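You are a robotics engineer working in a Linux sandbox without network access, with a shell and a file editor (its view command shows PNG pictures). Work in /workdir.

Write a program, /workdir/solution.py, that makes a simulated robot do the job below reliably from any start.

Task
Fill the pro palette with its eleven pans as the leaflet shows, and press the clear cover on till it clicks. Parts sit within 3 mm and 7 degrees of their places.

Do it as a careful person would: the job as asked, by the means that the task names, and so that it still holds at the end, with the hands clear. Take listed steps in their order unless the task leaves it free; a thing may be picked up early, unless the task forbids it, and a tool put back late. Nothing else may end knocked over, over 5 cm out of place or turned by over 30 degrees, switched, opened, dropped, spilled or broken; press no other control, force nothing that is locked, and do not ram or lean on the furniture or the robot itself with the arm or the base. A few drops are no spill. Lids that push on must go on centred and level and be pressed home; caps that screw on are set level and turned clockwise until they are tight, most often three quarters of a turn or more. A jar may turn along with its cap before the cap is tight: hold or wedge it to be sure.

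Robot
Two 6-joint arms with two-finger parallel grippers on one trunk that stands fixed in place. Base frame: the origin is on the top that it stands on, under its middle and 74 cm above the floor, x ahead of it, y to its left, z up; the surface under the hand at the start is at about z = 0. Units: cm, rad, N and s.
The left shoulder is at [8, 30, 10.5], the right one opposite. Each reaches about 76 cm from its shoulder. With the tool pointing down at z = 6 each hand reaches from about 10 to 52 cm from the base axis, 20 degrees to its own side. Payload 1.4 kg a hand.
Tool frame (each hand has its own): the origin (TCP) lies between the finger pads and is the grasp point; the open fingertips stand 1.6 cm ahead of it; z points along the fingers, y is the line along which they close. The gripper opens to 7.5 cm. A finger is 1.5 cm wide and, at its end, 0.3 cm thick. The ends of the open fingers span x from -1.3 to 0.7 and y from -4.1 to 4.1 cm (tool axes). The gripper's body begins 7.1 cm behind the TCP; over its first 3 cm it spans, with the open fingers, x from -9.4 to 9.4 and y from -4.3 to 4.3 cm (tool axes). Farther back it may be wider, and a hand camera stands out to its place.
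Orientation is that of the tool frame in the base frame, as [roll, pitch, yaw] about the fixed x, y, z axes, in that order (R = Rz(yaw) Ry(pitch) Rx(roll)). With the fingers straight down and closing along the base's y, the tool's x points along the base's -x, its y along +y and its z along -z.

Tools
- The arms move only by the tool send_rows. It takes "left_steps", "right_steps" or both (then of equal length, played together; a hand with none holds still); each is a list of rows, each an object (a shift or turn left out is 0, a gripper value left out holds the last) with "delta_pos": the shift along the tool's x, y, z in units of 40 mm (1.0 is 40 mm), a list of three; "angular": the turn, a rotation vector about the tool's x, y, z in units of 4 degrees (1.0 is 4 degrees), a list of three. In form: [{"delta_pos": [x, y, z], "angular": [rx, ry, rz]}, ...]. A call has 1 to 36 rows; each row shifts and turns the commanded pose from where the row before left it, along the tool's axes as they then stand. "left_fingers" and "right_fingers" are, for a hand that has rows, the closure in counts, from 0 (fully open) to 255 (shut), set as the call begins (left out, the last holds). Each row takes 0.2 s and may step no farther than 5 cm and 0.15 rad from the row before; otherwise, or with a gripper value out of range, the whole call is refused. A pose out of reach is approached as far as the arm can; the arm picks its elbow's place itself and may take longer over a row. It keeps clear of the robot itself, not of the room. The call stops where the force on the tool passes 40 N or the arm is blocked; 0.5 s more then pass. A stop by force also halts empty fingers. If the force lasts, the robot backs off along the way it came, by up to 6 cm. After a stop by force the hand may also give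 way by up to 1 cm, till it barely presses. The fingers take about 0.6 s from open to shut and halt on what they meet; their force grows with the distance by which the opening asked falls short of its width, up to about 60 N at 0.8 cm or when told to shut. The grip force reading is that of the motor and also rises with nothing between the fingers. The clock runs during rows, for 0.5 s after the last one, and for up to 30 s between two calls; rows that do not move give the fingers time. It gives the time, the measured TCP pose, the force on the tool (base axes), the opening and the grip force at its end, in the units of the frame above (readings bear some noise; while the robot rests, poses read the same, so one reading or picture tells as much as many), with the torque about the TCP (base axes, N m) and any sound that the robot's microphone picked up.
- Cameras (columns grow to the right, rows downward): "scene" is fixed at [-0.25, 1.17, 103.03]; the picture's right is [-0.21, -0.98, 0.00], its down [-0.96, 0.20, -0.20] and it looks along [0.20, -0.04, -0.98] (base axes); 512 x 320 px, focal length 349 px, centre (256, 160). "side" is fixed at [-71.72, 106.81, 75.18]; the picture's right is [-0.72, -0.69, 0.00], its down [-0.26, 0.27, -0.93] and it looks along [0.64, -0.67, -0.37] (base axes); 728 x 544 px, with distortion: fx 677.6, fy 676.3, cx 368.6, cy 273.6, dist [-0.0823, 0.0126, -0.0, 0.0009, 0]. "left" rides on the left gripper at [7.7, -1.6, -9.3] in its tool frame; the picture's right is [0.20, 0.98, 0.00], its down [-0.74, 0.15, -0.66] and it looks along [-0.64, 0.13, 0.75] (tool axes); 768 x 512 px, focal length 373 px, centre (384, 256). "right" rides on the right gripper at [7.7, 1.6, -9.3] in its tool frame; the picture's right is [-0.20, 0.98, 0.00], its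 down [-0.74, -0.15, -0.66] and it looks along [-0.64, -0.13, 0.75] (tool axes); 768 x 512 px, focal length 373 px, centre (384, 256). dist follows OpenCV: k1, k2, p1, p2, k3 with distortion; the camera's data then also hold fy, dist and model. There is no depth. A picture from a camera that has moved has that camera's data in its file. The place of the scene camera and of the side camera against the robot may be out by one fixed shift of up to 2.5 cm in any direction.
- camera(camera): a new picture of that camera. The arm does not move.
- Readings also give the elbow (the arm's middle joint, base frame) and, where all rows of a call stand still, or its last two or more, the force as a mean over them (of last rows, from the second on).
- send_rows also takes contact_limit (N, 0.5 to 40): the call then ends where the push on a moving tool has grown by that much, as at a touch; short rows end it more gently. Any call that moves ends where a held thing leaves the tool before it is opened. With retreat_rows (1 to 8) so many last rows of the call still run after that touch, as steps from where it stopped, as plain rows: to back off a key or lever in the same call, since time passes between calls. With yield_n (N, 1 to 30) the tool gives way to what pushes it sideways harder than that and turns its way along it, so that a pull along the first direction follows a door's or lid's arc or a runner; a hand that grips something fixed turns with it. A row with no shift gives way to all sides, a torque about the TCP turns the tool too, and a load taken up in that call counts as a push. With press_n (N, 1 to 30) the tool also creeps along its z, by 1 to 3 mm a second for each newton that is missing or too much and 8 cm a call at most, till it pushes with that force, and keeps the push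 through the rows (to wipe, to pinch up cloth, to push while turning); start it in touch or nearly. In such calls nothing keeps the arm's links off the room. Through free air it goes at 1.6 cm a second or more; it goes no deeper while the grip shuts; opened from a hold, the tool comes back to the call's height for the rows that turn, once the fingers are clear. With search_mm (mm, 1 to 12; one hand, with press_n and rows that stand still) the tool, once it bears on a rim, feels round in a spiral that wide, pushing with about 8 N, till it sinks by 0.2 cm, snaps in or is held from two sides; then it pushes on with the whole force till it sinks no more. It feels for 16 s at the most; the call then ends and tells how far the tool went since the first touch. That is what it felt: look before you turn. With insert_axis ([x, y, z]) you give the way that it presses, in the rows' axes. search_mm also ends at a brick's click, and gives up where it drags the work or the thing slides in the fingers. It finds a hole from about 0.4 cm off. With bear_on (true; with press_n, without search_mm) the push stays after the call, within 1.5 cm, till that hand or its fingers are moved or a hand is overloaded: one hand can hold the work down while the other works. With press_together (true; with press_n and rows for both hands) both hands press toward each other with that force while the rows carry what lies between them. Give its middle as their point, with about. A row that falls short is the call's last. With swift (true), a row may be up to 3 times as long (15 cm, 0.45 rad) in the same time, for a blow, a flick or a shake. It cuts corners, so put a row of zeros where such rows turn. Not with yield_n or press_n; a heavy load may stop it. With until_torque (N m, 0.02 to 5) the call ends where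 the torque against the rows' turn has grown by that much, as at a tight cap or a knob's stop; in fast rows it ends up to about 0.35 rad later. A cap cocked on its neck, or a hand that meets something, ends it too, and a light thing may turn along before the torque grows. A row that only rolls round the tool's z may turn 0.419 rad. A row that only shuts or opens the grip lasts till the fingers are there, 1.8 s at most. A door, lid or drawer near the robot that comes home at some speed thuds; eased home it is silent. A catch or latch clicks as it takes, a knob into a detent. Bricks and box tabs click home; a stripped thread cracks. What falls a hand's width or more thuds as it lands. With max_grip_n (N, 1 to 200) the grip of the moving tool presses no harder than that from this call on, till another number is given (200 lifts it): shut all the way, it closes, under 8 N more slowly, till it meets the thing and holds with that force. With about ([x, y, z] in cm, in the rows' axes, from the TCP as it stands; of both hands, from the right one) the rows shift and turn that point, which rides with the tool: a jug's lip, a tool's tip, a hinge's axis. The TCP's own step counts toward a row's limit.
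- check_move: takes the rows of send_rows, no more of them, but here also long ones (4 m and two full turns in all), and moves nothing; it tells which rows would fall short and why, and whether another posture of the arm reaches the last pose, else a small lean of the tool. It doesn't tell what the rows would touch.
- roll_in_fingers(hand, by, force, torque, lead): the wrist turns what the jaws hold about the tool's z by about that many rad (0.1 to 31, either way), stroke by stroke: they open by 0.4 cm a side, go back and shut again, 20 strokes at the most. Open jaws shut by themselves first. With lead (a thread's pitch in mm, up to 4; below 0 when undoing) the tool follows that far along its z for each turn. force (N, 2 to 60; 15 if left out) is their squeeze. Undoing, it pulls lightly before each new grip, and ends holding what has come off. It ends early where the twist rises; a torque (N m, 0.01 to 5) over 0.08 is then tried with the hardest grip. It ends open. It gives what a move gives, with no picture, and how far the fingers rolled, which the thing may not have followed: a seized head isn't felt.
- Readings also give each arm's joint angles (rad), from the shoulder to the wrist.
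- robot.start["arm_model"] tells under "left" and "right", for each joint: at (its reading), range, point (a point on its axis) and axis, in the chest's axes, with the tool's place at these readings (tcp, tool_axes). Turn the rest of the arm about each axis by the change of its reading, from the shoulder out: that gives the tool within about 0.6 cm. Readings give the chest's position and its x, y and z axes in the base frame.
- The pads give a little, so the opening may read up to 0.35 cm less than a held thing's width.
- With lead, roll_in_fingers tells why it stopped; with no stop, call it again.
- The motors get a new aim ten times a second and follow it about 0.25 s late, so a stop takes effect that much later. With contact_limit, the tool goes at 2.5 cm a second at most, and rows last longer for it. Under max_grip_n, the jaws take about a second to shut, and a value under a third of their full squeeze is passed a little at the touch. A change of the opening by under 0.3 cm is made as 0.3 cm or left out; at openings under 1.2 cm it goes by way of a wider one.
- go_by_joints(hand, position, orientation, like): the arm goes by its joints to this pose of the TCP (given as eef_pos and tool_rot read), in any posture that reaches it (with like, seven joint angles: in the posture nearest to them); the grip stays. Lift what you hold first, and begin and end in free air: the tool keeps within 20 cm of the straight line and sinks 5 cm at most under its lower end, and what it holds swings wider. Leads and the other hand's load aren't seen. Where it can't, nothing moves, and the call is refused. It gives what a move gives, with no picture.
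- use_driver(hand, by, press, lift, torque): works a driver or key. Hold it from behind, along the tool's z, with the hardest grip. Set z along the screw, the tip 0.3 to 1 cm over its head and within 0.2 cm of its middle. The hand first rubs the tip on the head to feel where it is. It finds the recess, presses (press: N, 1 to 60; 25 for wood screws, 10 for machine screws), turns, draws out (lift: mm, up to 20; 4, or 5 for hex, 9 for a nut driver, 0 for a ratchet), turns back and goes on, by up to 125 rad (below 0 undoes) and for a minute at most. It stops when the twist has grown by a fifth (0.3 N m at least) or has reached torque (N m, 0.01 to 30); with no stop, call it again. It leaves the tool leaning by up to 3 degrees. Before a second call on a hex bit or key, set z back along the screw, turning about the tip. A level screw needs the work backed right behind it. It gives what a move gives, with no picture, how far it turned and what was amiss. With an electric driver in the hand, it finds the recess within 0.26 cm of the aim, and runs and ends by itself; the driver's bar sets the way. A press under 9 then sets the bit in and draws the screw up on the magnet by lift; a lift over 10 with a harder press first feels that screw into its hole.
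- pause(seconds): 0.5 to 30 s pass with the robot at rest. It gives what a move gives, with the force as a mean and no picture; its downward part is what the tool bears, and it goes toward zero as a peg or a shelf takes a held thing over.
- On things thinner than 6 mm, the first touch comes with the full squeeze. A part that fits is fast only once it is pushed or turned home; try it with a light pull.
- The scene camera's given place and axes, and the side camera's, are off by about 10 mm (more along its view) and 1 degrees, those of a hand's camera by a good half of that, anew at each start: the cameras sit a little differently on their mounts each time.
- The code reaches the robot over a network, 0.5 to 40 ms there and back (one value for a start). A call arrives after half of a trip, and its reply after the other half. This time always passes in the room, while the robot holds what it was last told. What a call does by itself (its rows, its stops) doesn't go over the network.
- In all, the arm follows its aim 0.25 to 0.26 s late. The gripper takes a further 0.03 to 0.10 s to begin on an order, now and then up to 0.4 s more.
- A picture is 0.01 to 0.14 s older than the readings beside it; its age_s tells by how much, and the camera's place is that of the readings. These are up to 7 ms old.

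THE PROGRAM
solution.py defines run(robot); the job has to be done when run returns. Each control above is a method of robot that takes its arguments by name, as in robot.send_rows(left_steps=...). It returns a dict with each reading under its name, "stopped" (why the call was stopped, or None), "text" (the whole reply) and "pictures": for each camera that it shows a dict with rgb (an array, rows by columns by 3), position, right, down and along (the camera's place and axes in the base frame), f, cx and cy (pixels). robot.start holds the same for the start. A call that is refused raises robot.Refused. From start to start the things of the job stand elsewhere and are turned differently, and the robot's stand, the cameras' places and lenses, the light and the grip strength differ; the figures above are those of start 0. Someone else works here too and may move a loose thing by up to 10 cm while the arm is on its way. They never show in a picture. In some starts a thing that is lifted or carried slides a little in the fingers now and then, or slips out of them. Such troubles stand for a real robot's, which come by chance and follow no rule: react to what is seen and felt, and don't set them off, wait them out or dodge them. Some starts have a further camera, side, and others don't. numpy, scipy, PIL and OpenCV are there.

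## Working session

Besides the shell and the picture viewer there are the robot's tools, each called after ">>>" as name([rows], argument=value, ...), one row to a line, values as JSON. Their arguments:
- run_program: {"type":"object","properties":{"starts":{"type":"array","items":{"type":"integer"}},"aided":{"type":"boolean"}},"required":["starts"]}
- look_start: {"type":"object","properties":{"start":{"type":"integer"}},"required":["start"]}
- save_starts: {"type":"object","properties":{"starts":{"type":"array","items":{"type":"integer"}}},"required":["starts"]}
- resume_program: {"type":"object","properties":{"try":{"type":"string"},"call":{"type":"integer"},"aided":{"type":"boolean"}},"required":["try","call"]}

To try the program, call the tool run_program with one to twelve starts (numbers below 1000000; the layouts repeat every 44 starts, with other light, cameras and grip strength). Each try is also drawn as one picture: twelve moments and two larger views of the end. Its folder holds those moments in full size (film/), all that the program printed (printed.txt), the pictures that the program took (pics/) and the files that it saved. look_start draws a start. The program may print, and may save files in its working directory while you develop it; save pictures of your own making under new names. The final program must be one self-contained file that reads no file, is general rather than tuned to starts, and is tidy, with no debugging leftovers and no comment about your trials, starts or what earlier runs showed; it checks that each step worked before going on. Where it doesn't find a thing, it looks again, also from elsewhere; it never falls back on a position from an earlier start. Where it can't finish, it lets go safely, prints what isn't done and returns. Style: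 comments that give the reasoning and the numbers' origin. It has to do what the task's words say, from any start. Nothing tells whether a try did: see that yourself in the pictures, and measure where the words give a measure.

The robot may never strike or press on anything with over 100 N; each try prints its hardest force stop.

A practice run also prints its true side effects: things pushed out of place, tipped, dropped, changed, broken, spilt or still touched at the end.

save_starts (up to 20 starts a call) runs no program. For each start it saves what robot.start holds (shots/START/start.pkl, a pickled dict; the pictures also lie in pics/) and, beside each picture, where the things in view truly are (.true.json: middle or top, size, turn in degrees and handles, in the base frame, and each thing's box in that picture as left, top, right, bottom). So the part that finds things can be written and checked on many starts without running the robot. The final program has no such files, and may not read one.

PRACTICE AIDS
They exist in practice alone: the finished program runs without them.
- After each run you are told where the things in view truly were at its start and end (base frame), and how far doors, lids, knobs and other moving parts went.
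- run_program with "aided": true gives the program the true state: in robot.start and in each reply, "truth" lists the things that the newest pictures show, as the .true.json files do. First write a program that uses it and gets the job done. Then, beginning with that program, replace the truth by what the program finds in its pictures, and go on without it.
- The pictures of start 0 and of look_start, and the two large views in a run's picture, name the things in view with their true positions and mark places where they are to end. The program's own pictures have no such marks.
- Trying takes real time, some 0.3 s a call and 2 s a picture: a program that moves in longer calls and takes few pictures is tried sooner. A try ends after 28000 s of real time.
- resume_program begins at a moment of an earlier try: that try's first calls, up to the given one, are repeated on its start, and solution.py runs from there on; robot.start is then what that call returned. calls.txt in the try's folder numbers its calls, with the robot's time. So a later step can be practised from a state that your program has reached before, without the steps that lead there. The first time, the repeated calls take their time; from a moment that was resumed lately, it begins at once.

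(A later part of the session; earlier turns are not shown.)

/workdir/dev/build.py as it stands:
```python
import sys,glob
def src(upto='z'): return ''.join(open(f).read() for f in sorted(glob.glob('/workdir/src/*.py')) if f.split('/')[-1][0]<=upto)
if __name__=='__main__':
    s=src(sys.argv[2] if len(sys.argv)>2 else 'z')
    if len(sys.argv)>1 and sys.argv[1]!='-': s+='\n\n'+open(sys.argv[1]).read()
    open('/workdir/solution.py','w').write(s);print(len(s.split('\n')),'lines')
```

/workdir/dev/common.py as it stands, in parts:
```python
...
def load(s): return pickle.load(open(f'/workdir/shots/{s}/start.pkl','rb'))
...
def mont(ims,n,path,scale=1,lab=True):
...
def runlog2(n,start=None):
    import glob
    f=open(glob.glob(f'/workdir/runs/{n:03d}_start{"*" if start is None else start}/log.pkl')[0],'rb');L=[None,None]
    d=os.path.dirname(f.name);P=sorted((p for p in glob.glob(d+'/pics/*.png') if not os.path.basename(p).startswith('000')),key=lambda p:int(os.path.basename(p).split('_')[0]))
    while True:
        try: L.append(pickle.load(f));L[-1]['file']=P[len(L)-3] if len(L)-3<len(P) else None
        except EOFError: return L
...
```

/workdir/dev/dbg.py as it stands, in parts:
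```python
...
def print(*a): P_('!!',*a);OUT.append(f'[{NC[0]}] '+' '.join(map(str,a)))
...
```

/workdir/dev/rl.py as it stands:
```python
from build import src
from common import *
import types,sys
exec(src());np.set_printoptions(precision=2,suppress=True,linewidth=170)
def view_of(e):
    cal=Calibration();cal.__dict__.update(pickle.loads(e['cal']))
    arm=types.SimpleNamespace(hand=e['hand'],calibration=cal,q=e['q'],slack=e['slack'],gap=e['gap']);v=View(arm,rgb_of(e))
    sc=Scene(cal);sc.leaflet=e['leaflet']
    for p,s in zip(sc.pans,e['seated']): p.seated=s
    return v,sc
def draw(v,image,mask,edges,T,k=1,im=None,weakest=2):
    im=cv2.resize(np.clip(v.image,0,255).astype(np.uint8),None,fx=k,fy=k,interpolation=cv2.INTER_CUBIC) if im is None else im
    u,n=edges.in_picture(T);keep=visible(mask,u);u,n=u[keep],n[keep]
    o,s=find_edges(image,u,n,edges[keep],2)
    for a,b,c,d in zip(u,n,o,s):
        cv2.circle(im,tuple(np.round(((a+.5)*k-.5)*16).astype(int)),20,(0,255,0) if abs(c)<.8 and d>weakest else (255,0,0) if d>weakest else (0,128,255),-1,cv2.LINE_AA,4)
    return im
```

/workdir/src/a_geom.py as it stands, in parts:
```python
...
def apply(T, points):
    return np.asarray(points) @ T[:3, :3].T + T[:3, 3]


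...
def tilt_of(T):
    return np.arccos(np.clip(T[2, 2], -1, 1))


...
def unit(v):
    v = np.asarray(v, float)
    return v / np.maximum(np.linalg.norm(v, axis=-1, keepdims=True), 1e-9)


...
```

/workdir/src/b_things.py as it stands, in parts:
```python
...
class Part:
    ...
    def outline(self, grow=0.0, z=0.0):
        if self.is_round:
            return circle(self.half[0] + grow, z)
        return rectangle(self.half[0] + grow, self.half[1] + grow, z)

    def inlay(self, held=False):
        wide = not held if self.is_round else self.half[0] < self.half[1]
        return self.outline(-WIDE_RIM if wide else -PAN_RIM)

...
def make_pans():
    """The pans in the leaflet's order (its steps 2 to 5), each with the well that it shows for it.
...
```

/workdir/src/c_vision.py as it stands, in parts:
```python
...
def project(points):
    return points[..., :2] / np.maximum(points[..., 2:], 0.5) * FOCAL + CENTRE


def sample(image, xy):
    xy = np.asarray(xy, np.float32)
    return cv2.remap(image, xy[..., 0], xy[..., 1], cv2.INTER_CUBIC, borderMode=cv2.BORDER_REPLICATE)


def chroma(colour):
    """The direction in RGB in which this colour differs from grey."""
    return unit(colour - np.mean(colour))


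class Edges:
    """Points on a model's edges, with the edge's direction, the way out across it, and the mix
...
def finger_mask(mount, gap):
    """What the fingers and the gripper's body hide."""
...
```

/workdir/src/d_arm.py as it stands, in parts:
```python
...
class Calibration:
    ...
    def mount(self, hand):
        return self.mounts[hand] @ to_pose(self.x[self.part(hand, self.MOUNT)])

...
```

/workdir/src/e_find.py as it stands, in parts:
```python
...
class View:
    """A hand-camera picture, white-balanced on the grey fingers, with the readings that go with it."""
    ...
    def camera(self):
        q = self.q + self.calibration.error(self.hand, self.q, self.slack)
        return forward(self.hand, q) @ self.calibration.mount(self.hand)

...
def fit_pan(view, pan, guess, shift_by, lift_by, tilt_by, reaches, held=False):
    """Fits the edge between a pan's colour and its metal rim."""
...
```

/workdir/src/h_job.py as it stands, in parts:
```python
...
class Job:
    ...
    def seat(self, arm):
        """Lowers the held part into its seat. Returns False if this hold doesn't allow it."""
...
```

```bash
cd /workdir/runs; for s in 17 40; do echo == $s; grep -B26 "didn't go into" 022_start$s/dbg.txt | grep -v trim | cut -c1-170; done
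```

```text
== 17
[5] look 2 r [14.5  1.8 15. ]  - 
[7] look 3 r [ 20.6 -16.   13. ] pal 0.96/301 s2.2 corr 0.57 3.5 
[9] look 4 r [ 25.6 -24.5  15.4] pal 0.91/452 s4.2 corr 0.45 2.2 
[11] look 5 r [ 37.9 -21.6  13.2] pal 0.91/505 s2.6 corr 0.17 0.4 
[13] look 6 r [ 23.3 -20.2  15. ] pal 0.96/492 s2.3 corr 0.07 0.3 
[15] look 7 r [ 25.4 -25.1  13. ] pal 1.00/506 s3.6 corr 0.11 0.3 
[18] look 8 l [26.3 -4.8  8.5] pal 0.96/517 s1.8 corr 0.80 2.7 
[20] look 9 l [16.5 -8.7 14.9] pal 0.96/513 s3.2 corr 0.09 0.3 
[22] look 10 l [14.4 -1.9 14.9] pal 1.00/519 s1.9 corr 0.18 0.6 
[22] palette [ 27.1  -20.84  -0.01] [26.6, -20.5, 1.8] leaflet [ 49.1  -21.4   -0.03] [58.9, -21.7, 13.3] -93.0 cpu 15
[22] high 0.8; cont 0.7; face 0.2; oran 1.0 t9/0; pink 0.6; red  0.8; gree 0.7; purp 0.3; teal 1.0; yell 1.3; blue 0.4; cove 0.5
[22] grip highlighter pan at [ 39.8 -24.6   1.3] tilt 0 right pitch 0 gap 6.8 cost 0.0 direct cpu 15
[25] look 11 r [ 39.9 -24.6   6.9] pal 0.95/247 s1.5 corr 0.06 0.2 
[31] look 12 r [ 31.3 -27.2   7.4] pal 0.95/242 s1.9 corr 0.07 0.2 held d 0.11 1.0 depth 0.67 aside 0.15 up 3.13 tilt 1.0 turn 0.1
[33] look 13 r [ 31.3 -27.2   5.2] pal 0.95/226 s2.6 corr 0.03 0.1 held d 0.01 1.2 depth 0.68 aside 0.18 up 0.93 tilt 1.1 turn 0.7
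[35]       entered highlighter pan aside 0.13 up 0.29 stretch 1.000
[36] look 14 r [ 31.  -27.3   4.6] pal 0.94/224 s1.2 corr 0.05 0.1 held d 0.02 0.3 depth 0.68 aside 0.09 up 0.35 tilt 0.2 turn 0.1
[39] look 15 r [ 31.3 -27.2   5.2] pal 0.95/228 s2.2 corr 0.03 0.2 held d 0.18 0.2 depth 0.82 aside 0.10 up 1.05 tilt 1.1 turn 0.2
[41]       entered highlighter pan aside 0.09 up 0.49 stretch 0.987
[42] look 16 r [ 31.1 -27.3   4.6] pal 0.95/222 s1.4 corr 0.02 0.0 held d 0.15 1.2 depth 0.94 aside 0.20 up 0.59 tilt 0.9 turn 0.2
[45] look 17 r [ 31.4 -27.4   5. ] pal 0.95/218 s1.8 corr 0.04 0.1 held d 0.14 0.5 depth 1.05 aside 0.09 up 1.05 tilt 0.4 turn 0.2
[47]       entered highlighter pan aside 0.12 up 0.39 stretch 0.989
[48] look 18 r [ 31.3 -27.3   4.3] pal 0.95/215 s0.7 corr 0.01 0.0 held d 0.12 1.5 depth 1.15 aside 0.20 up 0.49 tilt 1.3 turn 0.4
[49] !! Setback: the highlighter pan didn't go into its seat
[51] look 19 r [ 31.4 -27.3   7.9] pal 0.96/227 s1.4 corr 0.08 0.2 held d 0.19 0.8 depth 1.29 aside 0.19 up 4.15 tilt 0.5 turn 0.5
[53] look 20 r [28.7 -2.4  7. ]  - held d 0.18 0.8 depth 1.42 aside 24.56 up 3.40 tilt 2.1 turn 61.2
[57] grip highlighter pan at [28.6 -3.   2.2] tilt 0 right pitch 8 gap 6.8 cost 0.2 direct cpu 17
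[59] look 21 r [28.4 -3.3  6.7]  - 
[65] look 22 r [ 31.3 -27.4   7.5] pal 0.94/228 s1.3 corr 0.03 0.1 held d 0.22 2.1 depth 0.86 aside 0.23 up 3.39 tilt 1.6 turn 0.1
[67] look 23 r [ 31.  -27.3   5. ] pal 1.00/231 s0.9 corr 0.02 0.0 held d 0.01 0.3 depth 0.86 aside 0.11 up 0.95 tilt 0.8 turn 0.1
[70]       entered highlighter pan aside 0.03 up 0.23 stretch 1.000
[71] look 24 r [ 31.1 -27.2   4.4] pal 1.00/223 s2.6 corr 0.07 0.1 held d 0.00 0.2 depth 0.85 aside 0.03 up 0.30 tilt 0.1 turn 0.2
[74] look 25 r [ 31.  -27.1   5. ] pal 1.00/225 s3.1 corr 0.06 0.1 held d 0.21 0.3 depth 1.02 aside 0.21 up 1.01 tilt 1.0 turn 0.3
[80]       entered highlighter pan aside 0.10 up 0.41 stretch 0.984
[81] look 26 r [ 31.1 -27.2   4.4] pal 1.00/221 s1.2 corr 0.03 0.0 held d 0.20 0.8 depth 1.17 aside 0.26 up 0.57 tilt 0.5 turn 0.0
[82] !! Setback: the highlighter pan didn't go into its seat
== 40
[20] look 9 l [20.  15.6 13.5] pal 0.91/520 s3.1 corr 0.32 0.6 
[23] look 10 r [ 26.  -30.2  13. ]  - 
[26] look 11 r [16.1  8.3 15. ]  - 
[30] look 12 r [ 20.1 -44.1  13.1]  - 
[33] look 13 l [44.8 19.5 15.1] pal 0.77/166 s2.9 corr 0.26 0.4 
[36] look 14 l [38.9 30.  12.7]  - 
[36] palette [26.3  -5.97 -0.02] [26.6, -5.5, 1.8] leaflet [46.8  -4.9   0.05] [57.8, -3.8, 13.3] -88.0 cpu 21
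[36] high 1.1; cont 0.6; face 0.8; oran 0.1; pink 1.4; red  0.4; gree 0.5; purp 1.0; teal 0.9; yell 0.2 t28/27; blue 0.7; cove 1.3 t0/4
[36] grip highlighter pan at [37.9 -8.7  1.5] tilt 0 right pitch 0 gap 6.8 cost 0.0 direct cpu 21
[39] look 15 r [37.8 -8.5  7. ] pal 0.92/110 s2.4 corr 0.22 0.5 
[47] look 16 r [11.2 -7.3  7.3] pal 0.95/364 s3.1 corr 0.23 0.6 held d 0.15 2.2 depth 0.90 aside 19.83 up 3.07 tilt 1.9 turn 89.0
[51] grip highlighter pan at [11.2 -7.2  1.4] tilt 0 right pitch 8 gap 6.8 cost 0.2 direct cpu 22
[53] look 17 r [11.  -7.5  6.9] pal 0.95/318 s2.7 corr 0.09 0.3 
[59] look 18 r [ 30.2 -12.5   7.5] pal 0.95/197 s2.8 corr 0.15 0.3 held d 0.11 1.5 depth 0.75 aside 0.33 up 3.27 tilt 0.8 turn 1.6
[61] look 19 r [ 30.  -12.3   5.1] pal 0.95/194 s3.0 corr 0.15 0.2 held d 0.03 0.8 depth 0.75 aside 0.17 up 0.93 tilt 1.0 turn 0.4
[72]       entered highlighter pan aside 0.07 up 0.38 stretch 1.000
[73] look 20 r [ 29.8 -12.4   4.6] pal 0.95/191 s1.3 corr 0.04 0.1 held d 0.09 0.5 depth 0.82 aside 0.12 up 0.44 tilt 0.5 turn 0.3
[76] look 21 r [ 30.  -12.4   5.2] pal 0.95/196 s2.2 corr 0.13 0.3 held d 0.09 0.6 depth 0.89 aside 0.04 up 1.14 tilt 1.2 turn 0.2
[83]       entered highlighter pan aside 0.25 up 0.49 stretch 0.993
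[84] look 22 r [ 29.8 -12.6   4.6] pal 0.95/189 s1.5 corr 0.05 0.1 held d 0.09 0.9 depth 0.96 aside 0.29 up 0.56 tilt 0.6 turn 0.8
[87] look 23 r [ 30.  -12.4   4.9] pal 0.98/186 s1.6 corr 0.04 0.1 held d 0.08 1.4 depth 1.02 aside 0.09 up 0.94 tilt 0.7 turn 1.1
[92]       entered highlighter pan aside 0.07 up 0.34 stretch 0.993
[93] look 24 r [ 30.  -12.4   4.4] pal 0.97/184 s1.8 corr 0.09 0.2 held d 0.08 0.4 depth 1.09 aside 0.09 up 0.48 tilt 0.3 turn 0.3
[94] !! Setback: the highlighter pan didn't go into its seat
--
[104] look 27 r [11.  -7.3  6.7] pal 0.95/242 s2.5 corr 0.09 0.3 
[110] look 28 r [ 30.1 -12.3   7.6] pal 0.88/369 s3.4 corr 0.06 0.2 held d 0.24 0.3 depth 0.85 aside 0.12 up 3.45 tilt 0.6 turn 0.2
[112] look 29 r [ 30.3 -12.3   5. ] pal 0.85/321 s3.2 corr 0.05 0.1 held d 0.02 0.1 depth 0.86 aside 0.13 up 0.90 tilt 0.9 turn 0.1
[120]       entered highlighter pan aside 0.08 up 0.06 stretch 1.000
[123] look 30 r [ 30.3 -12.3   6.7] pal 0.81/384 s2.5 corr 0.07 0.1 
[123]    home highlighter pan True 0.05 -0.16 1.1 0.2
[123] grip contour pan at [41.4  1.4  2.1] tilt 0 right pitch 8 gap 6.8 cost 0.2 direct cpu 25
[125] look 31 r [41.1  1.4  7.4]  - 
[136] look 32 r [29.5 -6.   7.8] pal 0.99/274 s1.4 corr 0.06 0.1 held d 0.21 0.8 depth 0.66 aside 0.24 up 3.54 tilt 0.6 turn 0.4
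[138] look 33 r [29.8 -5.9  5.6] pal 0.99/266 s2.6 corr 0.05 0.1 held d 0.03 1.3 depth 0.66 aside 0.36 up 1.40 tilt 1.8 turn 0.7
[144]       entered contour pan aside 0.21 up 0.41 stretch 1.000
[145] look 34 r [29.6 -6.3  4.7] pal 0.98/261 s4.3 corr 0.13 0.1 held d 0.02 0.7 depth 0.64 aside 0.25 up 0.50 tilt 0.8 turn 0.5
[148] look 35 r [29.7 -6.   5.2] pal 0.98/268 s3.7 corr 0.08 0.1 held d 0.04 0.8 depth 0.67 aside 0.10 up 0.95 tilt 1.0 turn 0.8
[152]       entered contour pan aside 0.08 up 0.25 stretch 0.996
[153] look 36 r [29.6 -6.1  4.4] pal 1.00/261 s3.3 corr 0.10 0.2 held d 0.04 0.9 depth 0.70 aside 0.01 up 0.21 tilt 0.6 turn 0.5
[156] look 37 r [29.6 -6.   5.2] pal 0.98/262 s4.7 corr 0.11 0.2 held d 0.05 0.6 depth 0.74 aside 0.19 up 1.00 tilt 1.1 turn 0.3
[159]       entered contour pan aside 0.05 up 0.27 stretch 0.996
[160] look 38 r [29.6 -6.1  4.4] pal 0.99/261 s1.3 corr 0.04 0.1 held d 0.03 0.6 depth 0.76 aside 0.07 up 0.26 tilt 0.5 turn 0.0
[163] look 39 r [29.6 -6.   5. ] pal 0.98/259 s2.6 corr 0.04 0.1 held d 0.27 0.1 depth 0.97 aside 0.29 up 1.08 tilt 0.9 turn 0.2
[172]       entered contour pan aside 0.04 up 0.73 stretch 0.978
[173] look 40 r [29.9 -6.2  4.8] pal 0.98/250 s2.0 corr 0.08 0.1 held d 0.25 1.4 depth 1.15 aside 0.22 up 0.96 tilt 0.6 turn 0.7
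[174] !! Setback: the contour pan didn't go into its seat
```

```bash
cd /workdir/dev; cat > t35.py <<'EOF'
from rl import *
n,s=map(int,sys.argv[1].split(':'));L=runlog2(n,s);ims=[]
for i in map(int,sys.argv[2].split(',')):
    e=L[i];v,sc=view_of(e);p=[p for p in sc.pans if p.name==e['held']][0];M=v.calibration.mount(e['hand'])
    f=fit_pan(v,p,inv(M)@e['hold'],.4,.5,.12,(10,6,3,2,2),held=True);h=M@f.pose
    C=np.linalg.inv(f.information+np.eye(6)*1e-3);t=e['truth'][p.name]
    print(i,'logged depth %.2f refit %.2f'%(TIP-e['hold'][2,3],TIP-h[2,3]),'x %.2f'%h[0,3],'match %.2f'%f.match,f.seen,'sd',np.sqrt(np.diag(C))*[1,1,1,57,57,57],'est',(v.camera@f.pose)[:3,3]-[0,0,.7],'true',t['centre'],t['tilt'],t['foot_top_z'])
    im=draw(v,v.linear,v.mask,Edges(*p.inlay(True),-chroma(p.colour),ceiling=0),f.pose,2);ims.append(im[220:720,380:1160])
mont(ims,3,'a.png',.6,lab=sys.argv[2].split(','))
EOF
python t35.py 22:17 12,13,14,15,16,17,18,19,20
```

```text
12 logged depth 0.67 refit 0.67 x -0.07 match 1.00 20 sd [ 20.09  31.62  24.27   2.3  156.97   1.89] est [ 31.38 -27.22   6.  ] true [30.6, -26.9, 6.3] 0 [5.6, 7.1]
13 logged depth 0.68 refit 0.68 x -0.07 match 1.00 21 sd [ 19.93   3.52  24.14   2.56 156.06   2.17] est [ 31.34 -27.17   3.81] true [30.6, -26.9, 4.1] 2 [3.4, 4.9]
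14 logged depth 0.68 refit 0.68 x -0.07 match 1.00 20 sd [ 20.12  31.62  24.24   2.32 156.37   1.91] est [ 31.08 -27.24   3.22] true [30.4, -26.9, 3.6] 1 [2.8, 4.3]
15 logged depth 0.82 refit 0.81 x 0.02 match 1.00 20 sd [ 20.46  31.62  23.96   2.27 154.02   1.93] est [ 31.28 -27.17   3.91] true [30.7, -26.9, 4.1] 2 [3.3, 4.9]
16 logged depth 0.94 refit 0.93 x 0.12 match 1.00 20 sd [ 20.82  31.62  23.65   2.31 151.     2.06] est [ 31.02 -27.25   3.45] true [30.5, -27.0, 3.5] 1 [2.8, 4.3]
17 logged depth 1.05 refit 1.04 x 0.20 match 1.00 20 sd [ 21.08  31.62  23.42   2.25 149.41   2.  ] est [ 31.18 -27.32   3.91] true [30.7, -27.0, 3.9] 3 [3.1, 4.7]
18 logged depth 1.15 refit 1.14 x 0.29 match 1.00 20 sd [ 21.18  31.62  23.33   2.13 149.78   1.92] est [ 31.   -27.2    3.36] true [30.7, -26.9, 3.2] 3 [2.5, 4.0]
19 logged depth 1.29 refit 1.28 x 0.40 match 1.00 20 sd [ 21.69  31.62  22.87   2.07 145.2    1.96] est [ 31.04 -27.2    7.01] true [30.8, -27.0, 6.8] 4 [6.0, 7.6]
20 logged depth 1.42 refit 1.41 x 0.52 match 1.00 20 sd [ 21.93  31.62  22.64   2.19 144.36   2.09] est [28.35 -2.77  6.25] true [28.0, -2.2, 5.7] 2 [5.0, 6.5]
```

View /workdir/dev/a.png

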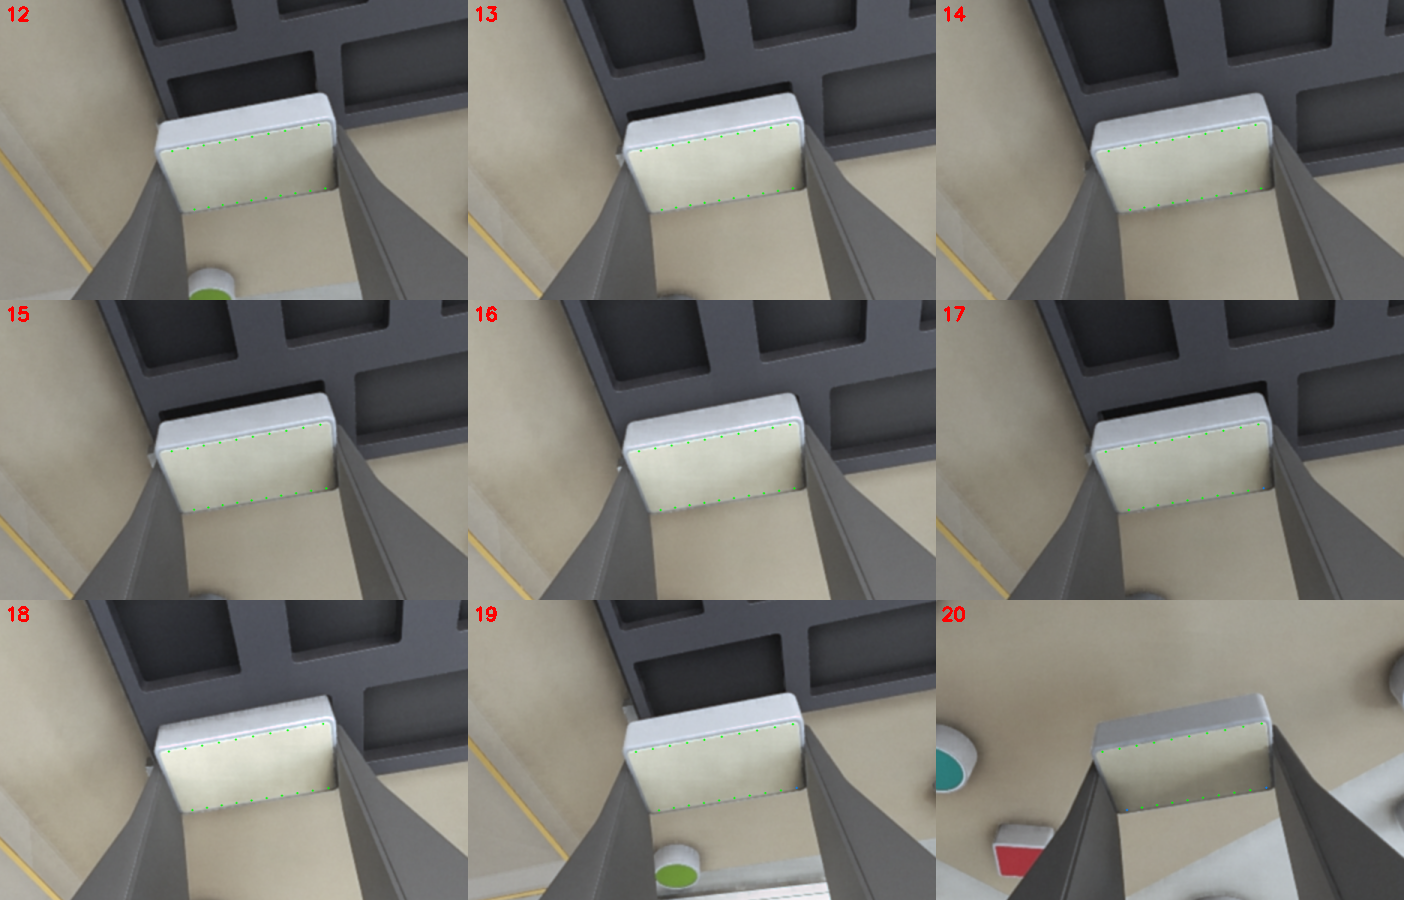

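```bash
cd /workdir/dev; cat > t36.py <<'EOF'
# collect held-pan views near the seat
from rl import *
import glob
out=[]
for d in sorted(glob.glob('/workdir/runs/02[12]_*')):
    n,s=int(d.split('/')[-1][:3]),int(d.split('start')[-1]);L=runlog2(n,s);first=None
    for i,e in enumerate(L):
        if not e or not e.get('held') or e['held']=='cover': first=None;continue
        if first is None: first=e['hold']
        if e['held'] not in e['truth'] or 'pro palette' not in e['truth']: continue
        t=e['truth'][e['held']];pal=np.array(e['truth']['pro palette']['centre']);p=[p for p in make_pans() if p.name==e['held']][0]
        rel=np.array(t['centre'])-pal-[0,0,1]
        if np.linalg.norm(rel[:2]-p.seat[:2,3])>.6 or rel[2]>1.6: continue
        v,sc=view_of(e)
        out.append(dict(n=n,s=s,i=i,name=e['held'],hand=e['hand'],gap=e['gap'],image=np.clip(v.image,0,255).astype(np.float16)[60:400,170:600].copy(),light=v.light,M=v.calibration.mount(e['hand']),cam=inv(v.calibration.palette)@v.camera,first=first,rel=rel,tilt=t['tilt']))
pickle.dump(out,open('held.pkl','wb'));print(len(out))
EOF
python t36.py; ls -la held.pkl; cat > t37.py <<'EOF'
from rl import *
D=pickle.load(open('held.pkl','rb'));PANS={p.name:p for p in make_pans()}
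def mk(e,mask):
    v=View.__new__(View);v.image=np.zeros((512,768,3),np.float32);v.image[60:400,170:600]=e['image'];v.light=e['light'];v.mask=mask;return v
def kind(e):
    p=PANS[e['name']];return e['name'][:4]+('L' if e['gap']>4 else 'x') if p.half[0]!=p.half[1] else 'big' if p.half[0]>2 else 'round' if p.is_round else 'square'
def ev(fitter,by=kind):
    R={}
    for e in D:
        p=PANS[e['name']];f=fitter(e,p)
        if f is None: continue
        c=apply(e['cam']@f.pose,[0,0,-.7]);h=e['M']@f.pose;ray=unit((e['cam']@f.pose)[:3,3]-e['cam'][:3,3])
        err=c-e['rel'];back=unit(ray[:2])
        R.setdefault(by(e),[]).append([err[2],err[:2]@back,err[0]*back[1]-err[1]*back[0],h[1,3],tilt_of(e['cam']@f.pose)/DEG-e['tilt'],f.match,f.seen])
    for k,r in sorted(R.items()):
        r=np.array(r);print(f'{k:8s}{len(r):4d}',' '.join(f'{n} {np.median(r[:,j]):5.2f}±{r[:,j].std():.2f}' for j,n in enumerate(['z','fwd','side','y','tilt'])),'match %.2f seen %d'%(r[:,5].mean(),r[:,6].mean()))
    return R
if __name__=='__main__':
    for tag,m in (('as is',lambda e:finger_mask(e['M'],e['gap'])),('wider',lambda e:finger_mask(e['M'],e['gap']+.3)),('none',lambda e:np.zeros((512,768),np.uint8))):
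        print(tag);ev(lambda e,p:fit_pan(mk(e,m(e)),p,inv(e['M'])@e['first'],.4,.5,.12,(10,6,3,2,2),held=True))
EOF
python t37.py
```

```text
500
-rw-r--r-- 1 agent agent 438926090 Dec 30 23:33 held.pkl
as is
big       37 z -0.07±0.04 fwd  0.05±0.03 side  0.01±0.03 y -0.01±0.02 tilt  0.01±0.46 match 1.00 seen 32
contL     26 z -0.08±0.06 fwd  0.07±0.06 side -0.02±0.03 y  0.00±0.02 tilt -0.26±0.54 match 0.97 seen 21
contx     14 z -0.08±0.04 fwd  0.04±0.03 side -0.02±0.02 y -0.02±0.02 tilt -0.18±0.32 match 0.98 seen 30
highL     47 z -0.17±0.09 fwd  0.13±0.09 side -0.00±0.04 y -0.00±0.02 tilt -0.29±0.62 match 1.00 seen 21
highx      7 z -0.11±0.04 fwd  0.07±0.02 side  0.02±0.03 y -0.01±0.01 tilt -0.06±0.28 match 1.00 seen 28
round    252 z  0.02±0.11 fwd  0.00±0.10 side  0.00±0.05 y -0.01±0.03 tilt -0.05±0.62 match 1.00 seen 28
square   117 z -0.08±0.06 fwd  0.08±0.07 side  0.01±0.04 y -0.02±0.03 tilt  0.06±0.88 match 0.99 seen 23
wider
big       37 z -0.07±0.04 fwd  0.06±0.03 side  0.01±0.03 y -0.01±0.02 tilt -0.00±0.42 match 0.99 seen 36
contL     26 z -0.04±0.05 fwd  0.03±0.05 side -0.01±0.03 y  0.00±0.02 tilt -0.25±0.51 match 0.96 seen 32
contx     14 z -0.09±0.04 fwd  0.04±0.04 side -0.02±0.02 y -0.03±0.02 tilt -0.14±0.31 match 0.95 seen 36
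highL     47 z -0.08±0.03 fwd  0.06±0.04 side -0.00±0.03 y -0.02±0.03 tilt -0.43±0.78 match 0.99 seen 30
highx      7 z -0.11±0.04 fwd  0.07±0.03 side  0.02±0.03 y -0.01±0.01 tilt -0.13±0.27 match 0.98 seen 36
round    252 z  0.02±0.12 fwd  0.01±0.11 side  0.00±0.05 y -0.00±0.03 tilt -0.01±0.52 match 0.99 seen 36
square   117 z -0.17±0.10 fwd  0.18±0.09 side  0.01±0.03 y -0.03±0.03 tilt  0.62±0.91 match 0.98 seen 33
none
big       37 z -0.06±0.04 fwd  0.06±0.03 side  0.01±0.03 y -0.01±0.02 tilt  0.02±0.41 match 1.00 seen 40
contL     26 z -0.05±0.04 fwd  0.04±0.03 side -0.01±0.02 y  0.00±0.02 tilt -0.22±0.45 match 0.97 seen 40
contx     14 z -0.09±0.04 fwd  0.04±0.03 side -0.02±0.02 y -0.03±0.02 tilt -0.13±0.31 match 0.93 seen 40
highL     47 z -0.10±0.04 fwd  0.08±0.05 side  0.00±0.03 y -0.02±0.02 tilt -0.40±0.62 match 1.00 seen 40
highx      7 z -0.11±0.04 fwd  0.08±0.03 side  0.02±0.03 y -0.01±0.01 tilt -0.10±0.34 match 0.98 seen 40
round    252 z  0.02±0.12 fwd  0.01±0.11 side  0.00±0.05 y -0.00±0.03 tilt  0.02±0.45 match 0.99 seen 40
square   117 z -0.12±0.06 fwd  0.11±0.06 side  0.00±0.03 y -0.02±0.03 tilt  0.48±0.58 match 0.98 seen 40
```

```bash
cd /workdir/dev; cat > t38.py <<'EOF'
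from t37 import *
Z=np.zeros((512,768),np.uint8)
R=ev(lambda e,p:fit_pan(mk(e,Z),p,inv(e['M'])@e['first'],.4,.5,.12,(10,6,3,2,2),held=True),lambda e:e['name'][:5])
rng=np.random.default_rng(1);ims=[]
for name in ('purple','teal','blue','green','red','pink'):
    c=[e for e in D if e['name'].startswith(name)]
    for k in rng.choice(len(c),4):
        e=c[k];p=PANS[e['name']];v=mk(e,Z);f=fit_pan(v,p,inv(e['M'])@e['first'],.4,.5,.12,(10,6,3,2,2),held=True);x,y=project(apply(f.pose,[0,0,-.4])).astype(int)
        ims.append(np.clip(v.image[y-70:y+70,x-75:x+75],0,255).astype(np.uint8))
mont(ims,6,'a.png',1.55,lab=False)
EOF
python t38.py
```

```text
blue      64 z  0.18±0.11 fwd -0.11±0.10 side -0.01±0.06 y  0.01±0.03 tilt  0.14±0.44 match 1.00 seen 40
conto     40 z -0.07±0.04 fwd  0.04±0.03 side -0.01±0.02 y -0.01±0.02 tilt -0.18±0.43 match 0.95 seen 40
face      37 z -0.06±0.04 fwd  0.06±0.03 side  0.01±0.03 y -0.01±0.02 tilt  0.02±0.41 match 1.00 seen 40
green     38 z -0.06±0.05 fwd  0.08±0.05 side -0.00±0.03 y -0.00±0.02 tilt  0.27±0.40 match 0.99 seen 40
highl     54 z -0.10±0.05 fwd  0.08±0.05 side  0.00±0.03 y -0.01±0.02 tilt -0.40±0.60 match 0.99 seen 40
orang     33 z -0.13±0.04 fwd  0.12±0.06 side -0.01±0.02 y -0.03±0.03 tilt  0.46±0.45 match 0.97 seen 40
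pink      39 z -0.15±0.04 fwd  0.15±0.04 side  0.01±0.03 y -0.04±0.03 tilt  0.80±0.65 match 0.99 seen 40
purpl     31 z  0.03±0.08 fwd -0.02±0.08 side -0.00±0.03 y -0.00±0.03 tilt -0.21±0.49 match 0.99 seen 40
red l     45 z -0.05±0.04 fwd  0.05±0.04 side  0.01±0.03 y -0.02±0.02 tilt  0.39±0.58 match 0.97 seen 40
teal      71 z  0.07±0.09 fwd -0.04±0.09 side  0.01±0.06 y -0.00±0.03 tilt -0.16±0.48 match 0.99 seen 40
yello     48 z -0.07±0.03 fwd  0.08±0.04 side  0.02±0.03 y -0.02±0.03 tilt -0.04±0.34 match 1.00 seen 40
```

View /workdir/dev/a.png

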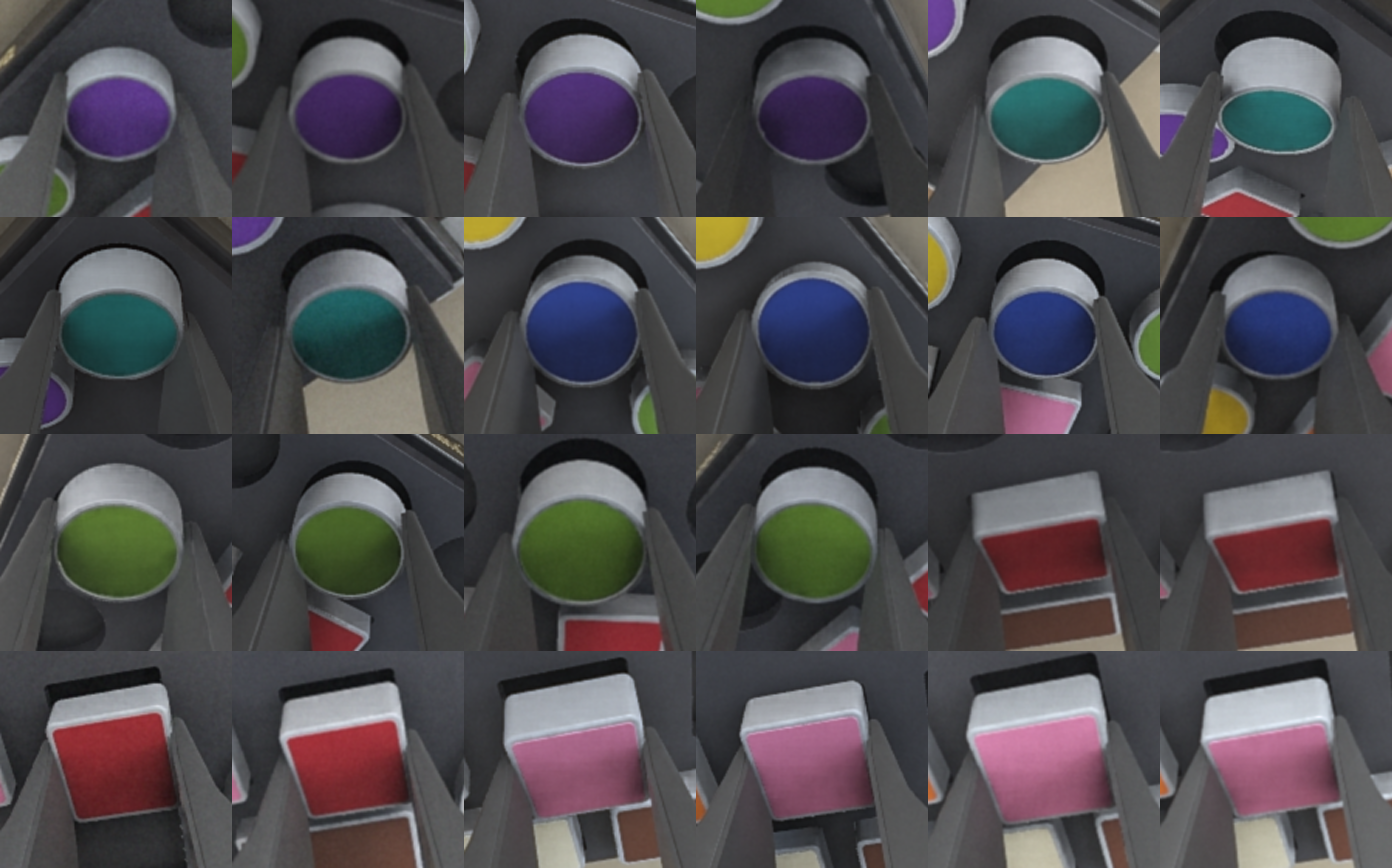

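```bash
cd /workdir/dev; cat > t39.py <<'EOF'
from t37 import *
Z=np.zeros((512,768),np.uint8)
# rim colour from the side face
C=[]
for e in D[::3]:
    p=PANS[e['name']];v=mk(e,Z);f=fit_pan(v,p,inv(e['M'])@e['first'],.4,.5,.12,(10,6,3,2,2),held=True);e['pose']=f.pose
    pts,out=p.outline(0,-.7);eye=inv(f.pose)[:3,3];k=np.argsort(-(out@unit(eye)))[:5];c=sample(v.image,project(apply(f.pose,pts[k]))[None])[0].mean(0);C.append(c/c.mean())
print(np.median(C,0).round(3),np.std(C,0).round(3))
def fitter(mix,rim=.15,ceil=0,gamma=1.6):
    def g(e,p):
        v=mk(e,Z);im=200*(np.maximum(v.image,0)/200)**gamma
        return Fit(im,Z,Edges(*p.outline(-rim),mix(p,gamma),ceiling=ceil),inv(e['M'])@e['first'],[.4,.4,.5,.12,.12,1e-3 if p.is_round else .3],(10,6,3,2,2),.6)
    return g
def ortho(rim):
    def m(p,gamma):
        r=unit(np.array(rim)**gamma);c=p.colour**gamma;return -unit(c-r*(c@r))
    return m
if __name__=='__main__':
  for tag,f in (('grey',fitter(ortho([1,1,1]))),('rim',fitter(ortho(np.median(C,0)))),('rim noceil',fitter(ortho(np.median(C,0)),ceil=np.inf))):
    print(tag);ev(f,lambda e:e['name'][:5])
EOF
python t39.py
```

```text
[0.97 1.   1.04] [0.01 0.   0.01]
grey
blue      64 z  0.24±0.11 fwd -0.17±0.11 side -0.01±0.06 y  0.01±0.03 tilt  0.17±0.45 match 1.00 seen 40
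conto     40 z -0.08±0.04 fwd  0.05±0.03 side -0.01±0.02 y -0.01±0.02 tilt -0.20±0.45 match 0.99 seen 40
face      37 z -0.03±0.04 fwd  0.02±0.03 side  0.01±0.03 y -0.01±0.02 tilt  0.01±0.41 match 1.00 seen 40
green     38 z  0.02±0.05 fwd  0.01±0.04 side -0.00±0.03 y -0.02±0.02 tilt  0.32±0.41 match 1.00 seen 40
highl     54 z -0.11±0.05 fwd  0.08±0.05 side  0.00±0.03 y -0.01±0.02 tilt -0.38±0.61 match 0.99 seen 40
orang     33 z -0.07±0.04 fwd  0.06±0.06 side -0.01±0.02 y -0.02±0.03 tilt  0.44±0.46 match 0.98 seen 40
pink      39 z -0.07±0.04 fwd  0.08±0.04 side  0.01±0.03 y -0.02±0.03 tilt  0.84±0.66 match 0.99 seen 40
purpl     31 z  0.10±0.08 fwd -0.08±0.08 side -0.01±0.03 y  0.00±0.04 tilt -0.18±0.52 match 1.00 seen 40
red l     45 z  0.01±0.04 fwd -0.01±0.04 side  0.01±0.03 y -0.01±0.02 tilt  0.36±0.62 match 0.98 seen 40
teal      71 z  0.14±0.09 fwd -0.10±0.10 side  0.01±0.06 y -0.01±0.04 tilt -0.16±0.49 match 1.00 seen 40
yello     48 z  0.01±0.03 fwd  0.02±0.04 side  0.02±0.03 y -0.03±0.03 tilt -0.01±0.34 match 1.00 seen 40
rim
blue      64 z  0.13±0.10 fwd -0.09±0.08 side -0.01±0.06 y -0.01±0.03 tilt  0.21±0.44 match 1.00 seen 40
conto     40 z -0.02±0.06 fwd -0.02±0.04 side -0.00±0.03 y -0.00±0.03 tilt -0.26±0.72 match 0.94 seen 40
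face      37 z -0.02±0.03 fwd  0.01±0.03 side  0.01±0.03 y -0.01±0.02 tilt -0.04±0.53 match 0.97 seen 40
green     38 z  0.04±0.06 fwd -0.01±0.05 side -0.00±0.03 y -0.01±0.02 tilt  0.46±0.44 match 1.00 seen 40
highl     54 z -0.07±0.03 fwd  0.05±0.03 side  0.01±0.03 y -0.01±0.02 tilt -0.22±0.59 match 0.99 seen 40
orang     33 z -0.09±0.05 fwd  0.08±0.07 side -0.01±0.02 y -0.02±0.03 tilt  0.52±0.47 match 0.97 seen 40
pink      39 z -0.09±0.04 fwd  0.09±0.04 side  0.01±0.03 y -0.03±0.03 tilt  0.94±0.70 match 0.99 seen 40
purpl     31 z  0.02±0.08 fwd -0.02±0.06 side -0.01±0.03 y -0.01±0.03 tilt  0.07±0.45 match 1.00 seen 40
red l     45 z  0.02±0.06 fwd -0.01±0.06 side  0.01±0.03 y -0.01±0.02 tilt  0.50±0.79 match 0.95 seen 40
teal      71 z  0.11±0.08 fwd -0.08±0.07 side  0.00±0.06 y -0.01±0.03 tilt -0.20±0.46 match 1.00 seen 40
yello     48 z  0.02±0.04 fwd  0.01±0.04 side  0.02±0.03 y -0.02±0.02 tilt  0.07±0.33 match 1.00 seen 40
rim noceil
blue      64 z  0.13±0.11 fwd -0.10±0.08 side -0.01±0.06 y -0.01±0.03 tilt  0.18±0.45 match 1.00 seen 40
conto     40 z -0.01±0.05 fwd -0.04±0.04 side  0.00±0.03 y -0.00±0.02 tilt -0.13±1.04 match 0.94 seen 40
face      37 z -0.02±0.03 fwd  0.02±0.03 side  0.01±0.03 y -0.01±0.02 tilt -0.04±0.53 match 0.97 seen 40
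green     38 z  0.04±0.06 fwd -0.00±0.05 side -0.00±0.03 y -0.01±0.02 tilt  0.47±0.44 match 1.00 seen 40
highl     54 z -0.07±0.03 fwd  0.05±0.03 side  0.01±0.03 y -0.01±0.02 tilt -0.18±0.59 match 0.99 seen 40
orang     33 z -0.09±0.05 fwd  0.08±0.07 side -0.01±0.02 y -0.02±0.03 tilt  0.52±0.47 match 0.97 seen 40
pink      39 z -0.09±0.04 fwd  0.09±0.04 side  0.01±0.03 y -0.03±0.03 tilt  0.94±0.70 match 0.99 seen 40
purpl     31 z  0.02±0.08 fwd -0.02±0.06 side -0.01±0.03 y -0.01±0.03 tilt  0.07±0.45 match 1.00 seen 40
red l     45 z  0.02±0.06 fwd -0.01±0.06 side  0.01±0.03 y -0.01±0.02 tilt  0.50±0.79 match 0.95 seen 40
teal      71 z  0.13±0.09 fwd -0.08±0.07 side  0.00±0.06 y -0.01±0.03 tilt -0.01±0.57 match 0.99 seen 40
yello     48 z  0.02±0.04 fwd  0.01±0.04 side  0.02±0.03 y -0.02±0.02 tilt  0.07±0.33 match 1.00 seen 40
```

```bash
cd /workdir/dev; cat > t40.py <<'EOF'
from t39 import *
import t37
t37.D[:]=[e for e in D if e['name'][:4] in('blue','teal','purp','gree')]
rim=[.97,1,1.04]
def dark(p,gamma): return np.eye(3)[np.argmin(p.colour)]
for tag,f in (('g2.2',fitter(ortho(rim),gamma=2.2)),('g1',fitter(ortho(rim),gamma=1)),('dark 2.2',fitter(dark,ceil=np.inf,gamma=2.2)),('dark 1.6',fitter(dark,ceil=np.inf)),('dark 1',fitter(dark,ceil=np.inf,gamma=1))):
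    print(tag);ev(f,lambda e:e['name'][:5])
t37.D[:]=[e for e in t37.D if e['name'][:4] in('blue',)]
ev(fitter(ortho(rim)),lambda e:f"{e['n']}:{e['s']}{e['hand'][0]}")
EOF
python t40.py
```

```text
[0.97 1.   1.04] [0.01 0.   0.01]
g2.2
blue      64 z  0.19±0.10 fwd -0.14±0.08 side -0.01±0.06 y -0.01±0.03 tilt  0.27±0.46 match 1.00 seen 40
green     38 z  0.12±0.05 fwd -0.07±0.04 side -0.00±0.03 y -0.01±0.03 tilt  0.52±0.53 match 1.00 seen 40
purpl     31 z  0.10±0.07 fwd -0.07±0.05 side -0.01±0.03 y  0.00±0.03 tilt  0.25±0.49 match 0.99 seen 40
teal      71 z  0.16±0.07 fwd -0.12±0.07 side  0.01±0.06 y -0.01±0.04 tilt -0.11±0.43 match 1.00 seen 40
g1
blue      64 z -0.11±0.10 fwd  0.08±0.10 side -0.00±0.06 y -0.04±0.04 tilt  0.09±0.80 match 0.98 seen 40
green     38 z -0.13±0.07 fwd  0.10±0.06 side  0.00±0.03 y -0.00±0.03 tilt  0.32±0.44 match 0.99 seen 40
purpl     31 z -0.16±0.09 fwd  0.13±0.05 side -0.00±0.03 y -0.03±0.03 tilt  0.02±0.34 match 0.98 seen 40
teal      71 z -0.09±0.13 fwd  0.08±0.10 side  0.00±0.06 y -0.01±0.03 tilt -0.01±0.66 match 0.97 seen 40
dark 2.2
blue      64 z -0.01±0.09 fwd -0.00±0.09 side -0.01±0.06 y -0.02±0.03 tilt  0.55±1.32 match 0.96 seen 40
green     38 z  0.01±0.08 fwd -0.01±0.07 side  0.00±0.04 y -0.01±0.03 tilt  1.77±1.23 match 0.92 seen 40
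purpl     31 z -0.04±0.10 fwd  0.04±0.07 side -0.01±0.03 y -0.02±0.03 tilt  0.80±1.21 match 0.94 seen 40
teal      71 z  0.07±0.18 fwd -0.09±0.14 side -0.01±0.07 y -0.02±0.04 tilt  1.13±1.54 match 0.89 seen 40
dark 1.6
blue      64 z -0.05±0.08 fwd  0.02±0.08 side -0.01±0.06 y -0.02±0.03 tilt  0.30±0.98 match 0.98 seen 40
green     38 z -0.07±0.06 fwd  0.05±0.06 side -0.00±0.04 y -0.02±0.02 tilt  1.60±1.21 match 0.95 seen 40
purpl     31 z -0.09±0.09 fwd  0.07±0.06 side -0.01±0.03 y -0.02±0.02 tilt  0.34±0.69 match 0.97 seen 40
teal      71 z  0.00±0.17 fwd -0.01±0.14 side  0.00±0.07 y -0.02±0.03 tilt  0.74±1.54 match 0.94 seen 40
dark 1
blue      64 z -0.09±0.07 fwd  0.05±0.08 side -0.01±0.06 y -0.03±0.03 tilt  0.13±0.65 match 0.99 seen 40
green     38 z -0.12±0.03 fwd  0.10±0.04 side -0.00±0.03 y -0.01±0.03 tilt  1.49±1.20 match 0.94 seen 40
purpl     31 z -0.12±0.08 fwd  0.10±0.05 side -0.01±0.03 y -0.03±0.02 tilt  0.21±0.66 match 0.97 seen 40
teal      71 z -0.06±0.13 fwd  0.04±0.11 side  0.00±0.06 y -0.01±0.03 tilt  0.15±0.95 match 0.94 seen 40
21:12r     5 z  0.04±0.05 fwd -0.11±0.05 side  0.00±0.04 y -0.02±0.00 tilt -0.75±0.36 match 1.00 seen 40
21:15r     1 z  0.00±0.00 fwd  0.02±0.00 side  0.04±0.00 y -0.01±0.00 tilt -0.16±0.00 match 1.00 seen 40
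21:18r     1 z  0.06±0.00 fwd -0.04±0.00 side -0.05±0.00 y -0.03±0.00 tilt -0.19±0.00 match 1.00 seen 40
21:22r    11 z  0.22±0.05 fwd -0.10±0.05 side -0.03±0.04 y  0.02±0.00 tilt -0.21±0.46 match 1.00 seen 40
21:24r     2 z -0.02±0.00 fwd -0.06±0.00 side  0.02±0.03 y -0.04±0.00 tilt  0.48±0.28 match 1.00 seen 40
21:26l     5 z  0.27±0.03 fwd -0.22±0.02 side  0.12±0.02 y  0.01±0.00 tilt -0.31±0.33 match 1.00 seen 40
21:2r      5 z  0.08±0.02 fwd -0.06±0.04 side -0.01±0.03 y -0.03±0.00 tilt  0.15±0.19 match 0.99 seen 40
21:38r     3 z  0.06±0.02 fwd -0.04±0.01 side -0.06±0.02 y -0.02±0.00 tilt  0.54±0.51 match 1.00 seen 40
21:3r      1 z  0.04±0.00 fwd  0.03±0.00 side -0.00±0.00 y -0.04±0.00 tilt  0.09±0.00 match 1.00 seen 40
21:40l     2 z  0.00±0.01 fwd  0.01±0.04 side -0.04±0.04 y -0.01±0.00 tilt -0.08±0.34 match 0.97 seen 40
21:40r     4 z  0.21±0.06 fwd -0.17±0.03 side -0.05±0.05 y  0.05±0.00 tilt  0.25±0.25 match 1.00 seen 40
21:4r      1 z  0.06±0.00 fwd -0.01±0.00 side  0.04±0.00 y -0.01±0.00 tilt  0.42±0.00 match 1.00 seen 40
22:10l     2 z  0.17±0.01 fwd -0.15±0.02 side  0.01±0.02 y -0.03±0.00 tilt  0.45±0.13 match 0.99 seen 40
22:11r     1 z  0.01±0.00 fwd -0.01±0.00 side -0.01±0.00 y -0.02±0.00 tilt -0.13±0.00 match 1.00 seen 40
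22:13r     1 z  0.07±0.00 fwd -0.03±0.00 side  0.06±0.00 y -0.01±0.00 tilt  0.42±0.00 match 1.00 seen 40
22:14r     1 z -0.01±0.00 fwd  0.00±0.00 side  0.01±0.00 y  0.00±0.00 tilt  0.43±0.00 match 1.00 seen 40
22:16r     6 z  0.18±0.03 fwd -0.13±0.04 side -0.06±0.04 y  0.03±0.00 tilt  0.54±0.34 match 1.00 seen 40
22:17r     1 z  0.09±0.00 fwd -0.05±0.00 side -0.06±0.00 y -0.02±0.00 tilt  0.49±0.00 match 1.00 seen 40
22:19r     1 z  0.10±0.00 fwd -0.04±0.00 side -0.06±0.00 y -0.02±0.00 tilt -0.06±0.00 match 1.00 seen 40
22:1l      2 z  0.24±0.03 fwd -0.18±0.00 side  0.14±0.03 y -0.05±0.00 tilt  0.21±0.14 match 1.00 seen 40
22:1r      3 z  0.27±0.02 fwd -0.16±0.02 side -0.01±0.02 y -0.01±0.00 tilt  0.36±0.28 match 1.00 seen 40
22:25r     1 z  0.13±0.00 fwd -0.06±0.00 side -0.03±0.00 y -0.05±0.00 tilt  0.35±0.00 match 1.00 seen 40
22:40l     2 z  0.01±0.03 fwd -0.00±0.01 side -0.01±0.01 y -0.02±0.00 tilt  0.40±0.21 match 1.00 seen 40
22:8r      1 z  0.01±0.00 fwd -0.05±0.00 side  0.04±0.00 y -0.04±0.00 tilt -0.25±0.00 match 1.00 seen 40
22:9l      1 z -0.03±0.00 fwd  0.07±0.00 side -0.04±0.00 y -0.01±0.00 tilt  0.22±0.00 match 1.00 seen 40
```

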